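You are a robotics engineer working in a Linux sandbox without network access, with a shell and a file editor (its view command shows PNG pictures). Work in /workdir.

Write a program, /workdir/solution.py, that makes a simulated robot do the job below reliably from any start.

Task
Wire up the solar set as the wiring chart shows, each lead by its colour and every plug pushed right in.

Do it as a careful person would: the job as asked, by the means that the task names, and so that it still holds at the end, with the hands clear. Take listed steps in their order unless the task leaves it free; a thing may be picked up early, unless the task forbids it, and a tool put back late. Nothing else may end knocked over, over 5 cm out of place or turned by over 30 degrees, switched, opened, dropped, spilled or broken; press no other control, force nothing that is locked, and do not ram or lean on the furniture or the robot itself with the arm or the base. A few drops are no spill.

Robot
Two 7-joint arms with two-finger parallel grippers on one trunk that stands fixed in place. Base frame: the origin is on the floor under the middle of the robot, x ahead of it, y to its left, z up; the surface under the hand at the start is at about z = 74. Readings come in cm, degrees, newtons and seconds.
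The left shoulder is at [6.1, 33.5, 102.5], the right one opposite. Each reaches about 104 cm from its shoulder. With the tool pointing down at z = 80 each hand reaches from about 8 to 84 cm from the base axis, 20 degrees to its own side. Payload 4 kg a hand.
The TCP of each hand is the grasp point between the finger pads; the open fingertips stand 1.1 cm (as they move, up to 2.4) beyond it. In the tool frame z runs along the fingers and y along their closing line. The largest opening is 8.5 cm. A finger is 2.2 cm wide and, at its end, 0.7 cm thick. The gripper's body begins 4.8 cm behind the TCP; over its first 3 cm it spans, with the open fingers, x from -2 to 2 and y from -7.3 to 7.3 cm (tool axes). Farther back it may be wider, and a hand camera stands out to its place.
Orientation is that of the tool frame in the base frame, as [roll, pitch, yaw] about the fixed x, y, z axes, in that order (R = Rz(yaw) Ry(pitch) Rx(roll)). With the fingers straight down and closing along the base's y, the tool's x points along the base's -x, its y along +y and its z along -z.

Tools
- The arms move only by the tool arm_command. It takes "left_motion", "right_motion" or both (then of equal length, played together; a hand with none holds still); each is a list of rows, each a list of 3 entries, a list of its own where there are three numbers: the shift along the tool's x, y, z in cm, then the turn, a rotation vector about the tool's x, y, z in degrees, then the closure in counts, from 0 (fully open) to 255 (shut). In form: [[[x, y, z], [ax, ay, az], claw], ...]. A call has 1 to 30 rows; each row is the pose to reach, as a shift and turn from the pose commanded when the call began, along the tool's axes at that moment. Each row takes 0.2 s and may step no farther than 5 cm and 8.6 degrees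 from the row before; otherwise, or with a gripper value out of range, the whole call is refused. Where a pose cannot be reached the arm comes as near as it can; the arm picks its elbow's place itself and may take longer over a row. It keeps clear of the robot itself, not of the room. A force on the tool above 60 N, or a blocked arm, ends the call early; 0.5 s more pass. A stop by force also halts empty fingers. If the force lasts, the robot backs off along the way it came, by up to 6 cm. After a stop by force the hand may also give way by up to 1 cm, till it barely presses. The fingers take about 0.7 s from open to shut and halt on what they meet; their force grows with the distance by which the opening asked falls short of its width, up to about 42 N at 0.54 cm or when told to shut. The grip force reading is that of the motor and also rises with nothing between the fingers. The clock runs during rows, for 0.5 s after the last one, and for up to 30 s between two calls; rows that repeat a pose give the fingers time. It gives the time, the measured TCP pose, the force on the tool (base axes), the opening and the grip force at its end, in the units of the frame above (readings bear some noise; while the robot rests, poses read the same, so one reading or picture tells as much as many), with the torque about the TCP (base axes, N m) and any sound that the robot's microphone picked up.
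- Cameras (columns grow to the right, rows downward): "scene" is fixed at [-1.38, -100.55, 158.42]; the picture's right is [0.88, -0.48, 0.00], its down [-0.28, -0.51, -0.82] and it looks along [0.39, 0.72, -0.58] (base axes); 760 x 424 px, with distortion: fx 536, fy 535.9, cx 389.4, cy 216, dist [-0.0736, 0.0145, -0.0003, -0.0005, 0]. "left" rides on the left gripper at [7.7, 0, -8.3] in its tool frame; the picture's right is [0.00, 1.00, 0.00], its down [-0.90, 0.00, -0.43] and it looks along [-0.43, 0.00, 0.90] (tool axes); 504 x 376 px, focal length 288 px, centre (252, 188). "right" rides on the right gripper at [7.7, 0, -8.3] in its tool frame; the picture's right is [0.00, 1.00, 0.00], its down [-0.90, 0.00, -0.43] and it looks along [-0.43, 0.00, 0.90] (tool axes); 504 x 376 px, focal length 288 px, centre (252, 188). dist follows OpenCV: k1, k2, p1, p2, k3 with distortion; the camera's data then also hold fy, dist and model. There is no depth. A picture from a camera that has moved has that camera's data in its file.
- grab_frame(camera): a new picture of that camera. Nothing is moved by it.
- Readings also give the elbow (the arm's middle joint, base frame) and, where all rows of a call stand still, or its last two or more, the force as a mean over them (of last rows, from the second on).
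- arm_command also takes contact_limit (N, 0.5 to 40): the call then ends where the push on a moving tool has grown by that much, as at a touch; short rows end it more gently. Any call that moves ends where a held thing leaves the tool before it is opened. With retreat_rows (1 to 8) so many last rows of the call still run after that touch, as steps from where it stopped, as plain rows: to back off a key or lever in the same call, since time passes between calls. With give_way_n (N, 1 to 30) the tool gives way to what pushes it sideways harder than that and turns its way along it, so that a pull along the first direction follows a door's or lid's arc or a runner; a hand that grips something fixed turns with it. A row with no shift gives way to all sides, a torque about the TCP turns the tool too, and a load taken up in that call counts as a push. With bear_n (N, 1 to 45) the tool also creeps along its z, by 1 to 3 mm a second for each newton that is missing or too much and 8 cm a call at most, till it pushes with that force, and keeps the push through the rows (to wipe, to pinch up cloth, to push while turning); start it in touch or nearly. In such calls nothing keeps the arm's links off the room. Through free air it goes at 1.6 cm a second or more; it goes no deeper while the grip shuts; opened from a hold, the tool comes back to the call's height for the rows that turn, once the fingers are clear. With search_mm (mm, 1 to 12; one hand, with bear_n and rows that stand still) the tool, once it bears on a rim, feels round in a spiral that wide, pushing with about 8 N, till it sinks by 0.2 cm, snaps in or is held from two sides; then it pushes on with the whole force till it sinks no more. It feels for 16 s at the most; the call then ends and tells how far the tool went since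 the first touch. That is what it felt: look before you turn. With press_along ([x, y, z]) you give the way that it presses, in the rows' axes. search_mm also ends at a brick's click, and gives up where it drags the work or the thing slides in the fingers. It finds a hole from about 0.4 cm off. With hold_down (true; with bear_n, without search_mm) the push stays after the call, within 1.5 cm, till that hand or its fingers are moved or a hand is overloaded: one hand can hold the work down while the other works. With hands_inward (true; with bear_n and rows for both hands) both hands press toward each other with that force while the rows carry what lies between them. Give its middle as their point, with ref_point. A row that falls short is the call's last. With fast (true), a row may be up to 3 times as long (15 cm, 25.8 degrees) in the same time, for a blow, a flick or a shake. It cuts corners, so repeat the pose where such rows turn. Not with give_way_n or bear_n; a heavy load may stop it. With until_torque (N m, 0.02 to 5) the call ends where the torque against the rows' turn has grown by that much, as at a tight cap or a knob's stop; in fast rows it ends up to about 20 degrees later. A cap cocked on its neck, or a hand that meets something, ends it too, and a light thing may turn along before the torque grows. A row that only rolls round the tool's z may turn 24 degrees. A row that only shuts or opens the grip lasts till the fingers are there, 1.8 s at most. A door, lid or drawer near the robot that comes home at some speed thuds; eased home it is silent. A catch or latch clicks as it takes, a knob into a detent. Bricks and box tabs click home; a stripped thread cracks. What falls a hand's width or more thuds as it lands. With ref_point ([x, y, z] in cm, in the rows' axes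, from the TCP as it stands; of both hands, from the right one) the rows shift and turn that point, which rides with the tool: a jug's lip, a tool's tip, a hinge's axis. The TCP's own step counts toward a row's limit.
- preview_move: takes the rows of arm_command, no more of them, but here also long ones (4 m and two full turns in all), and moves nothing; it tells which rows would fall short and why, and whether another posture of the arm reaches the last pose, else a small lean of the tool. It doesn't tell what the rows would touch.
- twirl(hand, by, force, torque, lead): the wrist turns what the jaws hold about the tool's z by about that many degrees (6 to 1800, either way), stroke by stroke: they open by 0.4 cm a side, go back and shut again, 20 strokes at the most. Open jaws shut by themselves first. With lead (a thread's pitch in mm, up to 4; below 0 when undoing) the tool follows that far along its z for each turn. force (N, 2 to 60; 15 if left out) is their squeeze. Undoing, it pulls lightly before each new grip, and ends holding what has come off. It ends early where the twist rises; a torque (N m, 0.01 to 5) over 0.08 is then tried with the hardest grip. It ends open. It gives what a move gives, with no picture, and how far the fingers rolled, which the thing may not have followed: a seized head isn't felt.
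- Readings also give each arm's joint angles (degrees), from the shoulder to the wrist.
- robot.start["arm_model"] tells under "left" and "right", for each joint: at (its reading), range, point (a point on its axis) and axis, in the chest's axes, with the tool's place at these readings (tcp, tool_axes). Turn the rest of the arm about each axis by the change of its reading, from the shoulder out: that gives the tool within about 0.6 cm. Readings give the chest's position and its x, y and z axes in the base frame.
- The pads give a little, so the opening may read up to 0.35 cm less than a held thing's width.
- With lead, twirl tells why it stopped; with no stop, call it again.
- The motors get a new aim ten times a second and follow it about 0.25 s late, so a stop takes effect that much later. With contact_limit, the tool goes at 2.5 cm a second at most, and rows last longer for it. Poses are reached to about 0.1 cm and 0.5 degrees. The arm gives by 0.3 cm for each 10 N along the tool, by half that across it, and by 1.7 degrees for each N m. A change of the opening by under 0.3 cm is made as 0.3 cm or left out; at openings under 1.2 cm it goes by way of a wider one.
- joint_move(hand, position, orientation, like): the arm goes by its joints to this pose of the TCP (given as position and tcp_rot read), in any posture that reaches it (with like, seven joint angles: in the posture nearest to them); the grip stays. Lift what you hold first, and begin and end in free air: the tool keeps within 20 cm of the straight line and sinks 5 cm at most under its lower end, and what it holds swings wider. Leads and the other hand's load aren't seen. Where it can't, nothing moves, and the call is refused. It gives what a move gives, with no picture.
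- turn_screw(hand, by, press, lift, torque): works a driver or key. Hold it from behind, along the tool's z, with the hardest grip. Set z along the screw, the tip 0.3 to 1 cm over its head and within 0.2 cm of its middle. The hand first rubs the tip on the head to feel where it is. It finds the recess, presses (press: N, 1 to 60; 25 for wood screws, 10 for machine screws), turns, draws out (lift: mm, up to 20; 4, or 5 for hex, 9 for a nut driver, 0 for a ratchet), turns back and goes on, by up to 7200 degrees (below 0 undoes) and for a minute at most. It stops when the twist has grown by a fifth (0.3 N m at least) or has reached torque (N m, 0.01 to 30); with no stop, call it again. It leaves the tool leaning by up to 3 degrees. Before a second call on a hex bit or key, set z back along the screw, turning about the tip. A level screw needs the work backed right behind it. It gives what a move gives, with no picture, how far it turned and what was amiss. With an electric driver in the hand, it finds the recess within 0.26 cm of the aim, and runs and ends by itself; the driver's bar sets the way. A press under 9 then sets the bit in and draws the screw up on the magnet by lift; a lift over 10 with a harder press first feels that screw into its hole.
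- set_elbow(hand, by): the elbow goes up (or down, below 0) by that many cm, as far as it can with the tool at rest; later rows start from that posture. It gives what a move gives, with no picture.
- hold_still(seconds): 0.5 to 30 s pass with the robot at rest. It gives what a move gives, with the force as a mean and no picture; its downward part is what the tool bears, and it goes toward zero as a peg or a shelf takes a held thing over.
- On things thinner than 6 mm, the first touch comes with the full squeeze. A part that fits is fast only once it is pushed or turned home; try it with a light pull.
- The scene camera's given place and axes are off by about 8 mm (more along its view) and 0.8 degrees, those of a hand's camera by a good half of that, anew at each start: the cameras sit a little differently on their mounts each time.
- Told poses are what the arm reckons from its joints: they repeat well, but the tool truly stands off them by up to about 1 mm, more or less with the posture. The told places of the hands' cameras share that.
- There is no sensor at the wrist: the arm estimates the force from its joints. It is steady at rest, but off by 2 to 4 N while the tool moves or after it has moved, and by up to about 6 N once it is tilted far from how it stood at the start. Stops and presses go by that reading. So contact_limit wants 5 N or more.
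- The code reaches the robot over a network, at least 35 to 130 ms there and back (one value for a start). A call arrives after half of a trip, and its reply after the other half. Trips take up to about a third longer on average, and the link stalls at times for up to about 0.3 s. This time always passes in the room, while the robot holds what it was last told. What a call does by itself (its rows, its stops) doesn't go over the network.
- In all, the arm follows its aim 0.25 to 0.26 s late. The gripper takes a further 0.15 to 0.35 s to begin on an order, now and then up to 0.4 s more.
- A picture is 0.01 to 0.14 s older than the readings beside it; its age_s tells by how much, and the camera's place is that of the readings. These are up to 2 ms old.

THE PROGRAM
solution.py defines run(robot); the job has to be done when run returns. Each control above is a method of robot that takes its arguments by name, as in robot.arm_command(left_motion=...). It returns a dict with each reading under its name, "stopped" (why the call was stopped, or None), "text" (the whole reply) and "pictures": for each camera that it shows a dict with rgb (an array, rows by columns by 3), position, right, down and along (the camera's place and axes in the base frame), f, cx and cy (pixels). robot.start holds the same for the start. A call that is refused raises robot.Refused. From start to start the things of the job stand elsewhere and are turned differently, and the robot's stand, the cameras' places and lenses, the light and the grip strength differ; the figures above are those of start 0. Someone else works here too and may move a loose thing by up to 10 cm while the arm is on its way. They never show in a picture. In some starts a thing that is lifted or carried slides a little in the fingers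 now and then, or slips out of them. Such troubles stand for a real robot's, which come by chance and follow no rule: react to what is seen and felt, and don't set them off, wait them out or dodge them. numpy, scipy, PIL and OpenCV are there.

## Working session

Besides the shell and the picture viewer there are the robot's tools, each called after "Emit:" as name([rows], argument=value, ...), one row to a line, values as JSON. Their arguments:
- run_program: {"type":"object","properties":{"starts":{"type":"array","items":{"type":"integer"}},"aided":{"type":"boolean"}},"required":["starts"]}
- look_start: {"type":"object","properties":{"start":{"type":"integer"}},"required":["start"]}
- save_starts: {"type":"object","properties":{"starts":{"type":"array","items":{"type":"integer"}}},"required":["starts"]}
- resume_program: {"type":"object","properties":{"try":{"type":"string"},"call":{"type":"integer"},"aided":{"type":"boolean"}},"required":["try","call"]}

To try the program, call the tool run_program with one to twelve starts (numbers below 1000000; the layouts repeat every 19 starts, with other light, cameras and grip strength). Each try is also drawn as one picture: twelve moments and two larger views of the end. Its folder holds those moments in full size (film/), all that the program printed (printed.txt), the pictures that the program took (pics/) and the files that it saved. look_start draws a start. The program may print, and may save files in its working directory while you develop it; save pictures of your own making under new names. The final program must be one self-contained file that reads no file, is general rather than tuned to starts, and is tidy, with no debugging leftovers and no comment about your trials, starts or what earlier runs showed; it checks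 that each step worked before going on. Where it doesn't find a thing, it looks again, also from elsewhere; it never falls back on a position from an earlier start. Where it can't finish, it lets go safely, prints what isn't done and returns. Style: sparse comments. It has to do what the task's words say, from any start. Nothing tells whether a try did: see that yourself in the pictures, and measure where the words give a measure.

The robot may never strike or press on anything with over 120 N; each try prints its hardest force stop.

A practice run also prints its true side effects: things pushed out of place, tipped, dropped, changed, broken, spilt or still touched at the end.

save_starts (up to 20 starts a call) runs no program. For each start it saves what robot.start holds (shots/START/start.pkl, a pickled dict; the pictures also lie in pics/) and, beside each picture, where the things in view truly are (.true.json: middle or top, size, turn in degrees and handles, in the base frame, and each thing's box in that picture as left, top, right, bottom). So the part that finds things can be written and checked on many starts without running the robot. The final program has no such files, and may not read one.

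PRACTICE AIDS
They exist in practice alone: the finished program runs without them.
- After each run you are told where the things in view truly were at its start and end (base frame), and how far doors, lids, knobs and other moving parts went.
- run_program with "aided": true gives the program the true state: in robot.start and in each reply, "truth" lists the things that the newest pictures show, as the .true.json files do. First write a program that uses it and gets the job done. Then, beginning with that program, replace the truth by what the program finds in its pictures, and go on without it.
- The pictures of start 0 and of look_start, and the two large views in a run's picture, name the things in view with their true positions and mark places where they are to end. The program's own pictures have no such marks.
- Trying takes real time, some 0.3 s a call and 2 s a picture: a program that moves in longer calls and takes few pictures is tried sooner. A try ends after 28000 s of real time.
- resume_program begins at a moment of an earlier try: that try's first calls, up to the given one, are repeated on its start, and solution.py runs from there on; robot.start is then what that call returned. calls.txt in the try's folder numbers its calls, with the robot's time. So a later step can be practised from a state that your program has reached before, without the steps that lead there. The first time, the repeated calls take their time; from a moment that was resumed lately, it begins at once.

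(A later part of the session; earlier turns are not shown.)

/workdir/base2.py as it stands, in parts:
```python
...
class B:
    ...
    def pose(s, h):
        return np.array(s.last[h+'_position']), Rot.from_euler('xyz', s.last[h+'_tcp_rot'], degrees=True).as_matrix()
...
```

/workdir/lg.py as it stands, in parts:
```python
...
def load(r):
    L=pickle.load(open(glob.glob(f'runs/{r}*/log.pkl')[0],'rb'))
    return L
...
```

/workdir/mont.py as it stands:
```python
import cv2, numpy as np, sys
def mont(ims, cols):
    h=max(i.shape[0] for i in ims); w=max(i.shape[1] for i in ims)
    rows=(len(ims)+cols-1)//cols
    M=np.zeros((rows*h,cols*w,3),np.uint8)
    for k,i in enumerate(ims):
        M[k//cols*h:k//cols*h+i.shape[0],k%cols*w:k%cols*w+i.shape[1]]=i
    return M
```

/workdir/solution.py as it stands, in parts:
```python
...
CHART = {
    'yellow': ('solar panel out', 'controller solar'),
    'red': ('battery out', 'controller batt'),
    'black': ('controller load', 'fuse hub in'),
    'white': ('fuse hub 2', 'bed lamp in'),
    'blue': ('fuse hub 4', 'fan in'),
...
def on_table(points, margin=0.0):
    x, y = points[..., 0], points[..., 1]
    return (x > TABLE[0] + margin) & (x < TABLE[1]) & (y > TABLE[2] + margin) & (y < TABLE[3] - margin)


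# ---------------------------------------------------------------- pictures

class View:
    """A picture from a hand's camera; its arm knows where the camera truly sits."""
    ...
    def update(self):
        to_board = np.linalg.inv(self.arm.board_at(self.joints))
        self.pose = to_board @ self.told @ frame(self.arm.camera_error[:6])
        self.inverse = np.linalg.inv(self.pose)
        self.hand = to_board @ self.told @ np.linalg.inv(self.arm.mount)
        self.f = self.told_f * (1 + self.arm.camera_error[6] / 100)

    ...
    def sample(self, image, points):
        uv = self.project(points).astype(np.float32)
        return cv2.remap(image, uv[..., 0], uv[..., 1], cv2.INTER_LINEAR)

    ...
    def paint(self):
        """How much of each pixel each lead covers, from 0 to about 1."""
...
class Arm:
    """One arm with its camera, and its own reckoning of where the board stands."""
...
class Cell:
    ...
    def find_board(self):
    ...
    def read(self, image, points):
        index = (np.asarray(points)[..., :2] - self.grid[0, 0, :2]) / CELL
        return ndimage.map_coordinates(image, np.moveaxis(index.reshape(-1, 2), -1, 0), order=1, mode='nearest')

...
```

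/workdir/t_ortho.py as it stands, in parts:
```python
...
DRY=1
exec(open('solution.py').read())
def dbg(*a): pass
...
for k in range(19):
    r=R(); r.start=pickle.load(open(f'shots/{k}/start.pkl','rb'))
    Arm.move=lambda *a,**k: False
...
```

View /workdir/view/a.png

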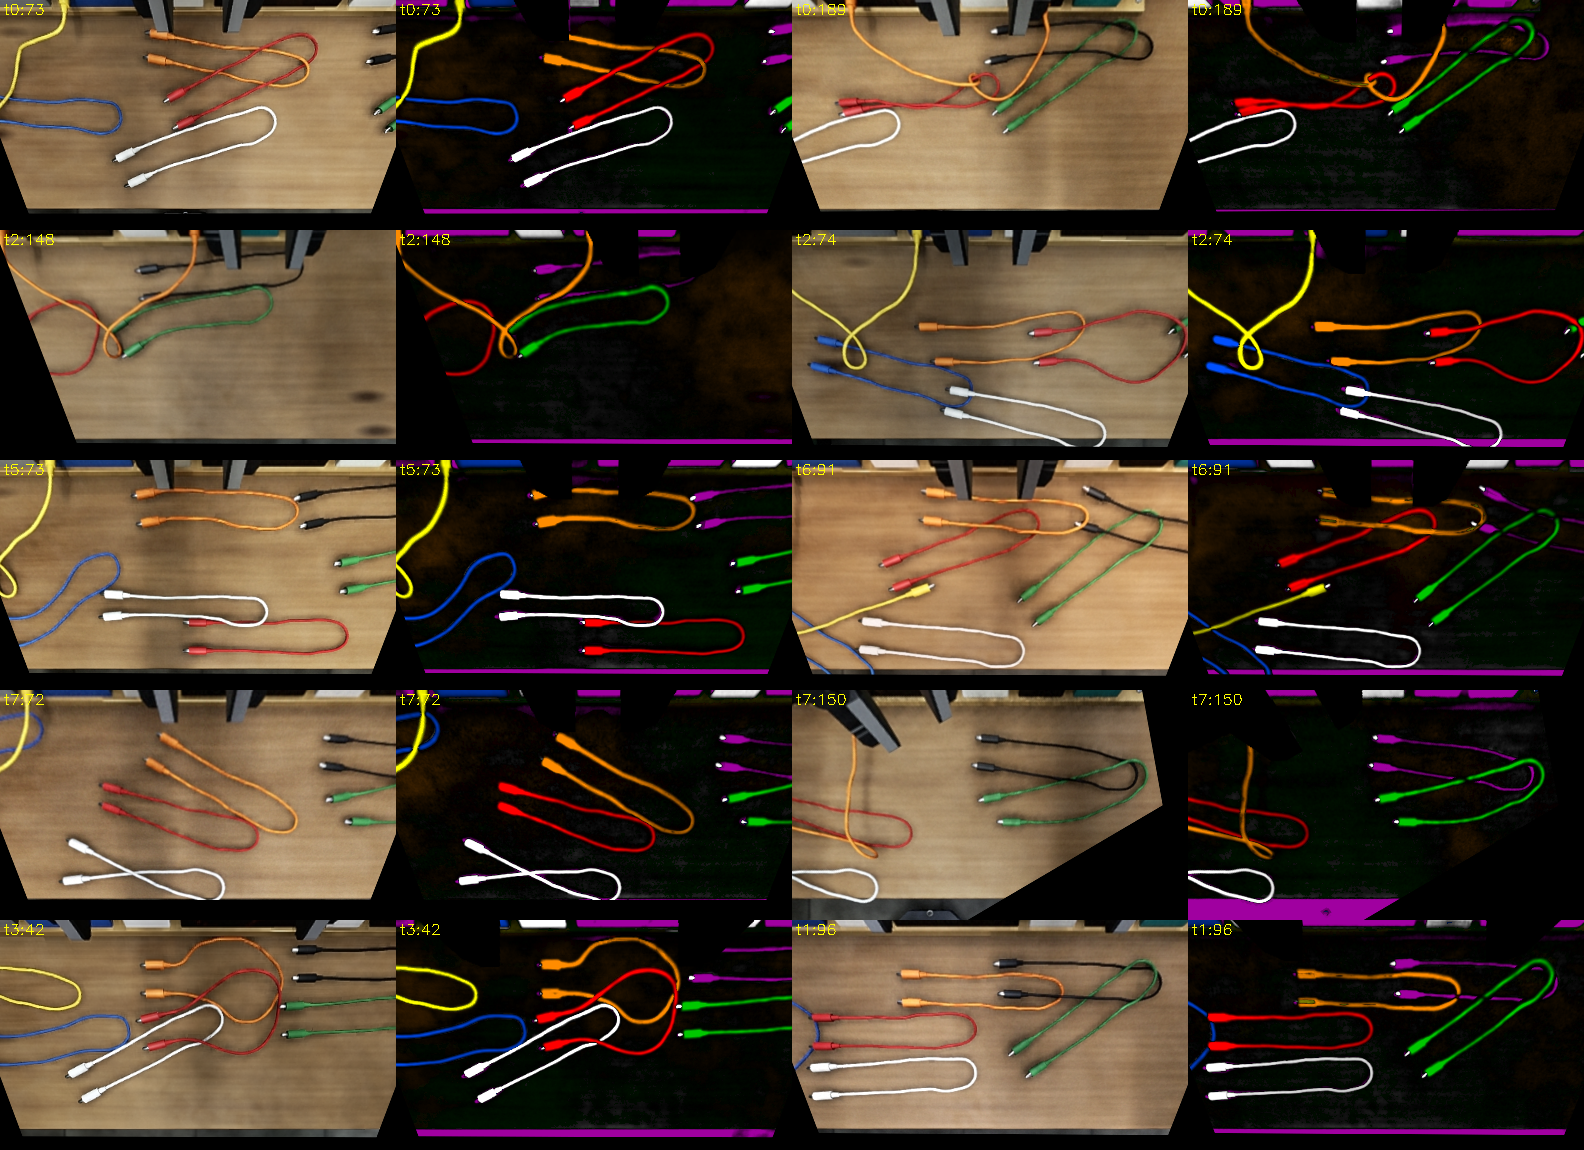

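```bash
cd /workdir && export OMP_NUM_THREADS=1 OPENBLAS_NUM_THREADS=1 && cat > t_cross.py <<'EOF'
import pickle,sys
DRY=1
exec(open('solution.py').read())
def dbg(*a): pass
from mont import mont
class R: Refused=KeyError
ims=[]
for k in range(19):
    r=R(); r.start=pickle.load(open(f'shots/{k}/start.pkl','rb'))
    Arm.move=lambda *a,**k: False
    c=Cell(r); views=[View(a,r.start['pictures'][a.side]) for a in c.arms]; c.find_board()
    M={col:np.zeros(c.grid.shape[:2],np.float32) for col in CHART}; best=np.full(c.grid.shape[:2],1e9); img=np.zeros(c.grid.shape,np.uint8)
    for v in views:
        v.update(); v.painted=None; P=v.paint(); seen=v.sample(v.table.astype(np.float32),c.grid)>.99
        d=np.where(seen,np.linalg.norm(c.grid-v.pose[:3,3],axis=-1),1e9); m=d<best; best=np.minimum(best,d)
        for col in CHART: M[col][m]=v.sample(P[col],c.grid)[m]
        img[m]=v.sample(v.rgb,c.grid)[m]
    top=np.max(list(M.values()),axis=0)
    disc=cv2.getStructuringElement(cv2.MORPH_ELLIPSE,(21,21))
    A={}
    for col in CHART:
        m=(M[col]>0.4)&(M[col]>=top)&on_table(c.grid,0.7)
        lab,n=ndimage.label(m,np.ones((3,3))); size=np.bincount(lab.ravel()); m&=size[lab]>45
        A[col]=m.astype(np.uint8)
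    C={col:cv2.morphologyEx(cv2.dilate(A[col],np.ones((3,3))),cv2.MORPH_CLOSE,disc) for col in CHART}
    C={col:cv2.erode(C[col],np.array([[0,1,0],[1,1,1],[0,1,0]],np.uint8)) for col in CHART}
    out=[]
    for a,b in itertools.combinations(CHART,2):
        X=C[a]&C[b]; lab,n=ndimage.label(X,np.ones((3,3)))
        for i in range(1,n+1):
            m=lab==i
            if m.sum()<5: continue
            x,y=int((m&(A[a]>0)).sum()),int((m&(A[b]>0)).sum())
            t=f'{a[:2]}>{b[:2]}' if x>y else f'{b[:2]}>{a[:2]}'
            u,w=np.argwhere(m).mean(0).astype(int); crop=np.pad(img,((20,20),(20,20),(0,0)))[u:u+40,w:w+40][::-1,::-1,::-1]
            crop=cv2.resize(crop,None,fx=3,fy=3,interpolation=cv2.INTER_CUBIC); cv2.putText(crop,f'{k} {t}',(2,12),0,.45,(255,255,0),1); cv2.putText(crop,f'{max(x,y)}:{min(x,y)}/{m.sum()}',(2,115),0,.45,(255,255,0),1); ims.append(crop)
print(len(ims)); cv2.imwrite('view/a.png',mont(ims,13))
EOF
python3 t_cross.py
```

```text
40
```

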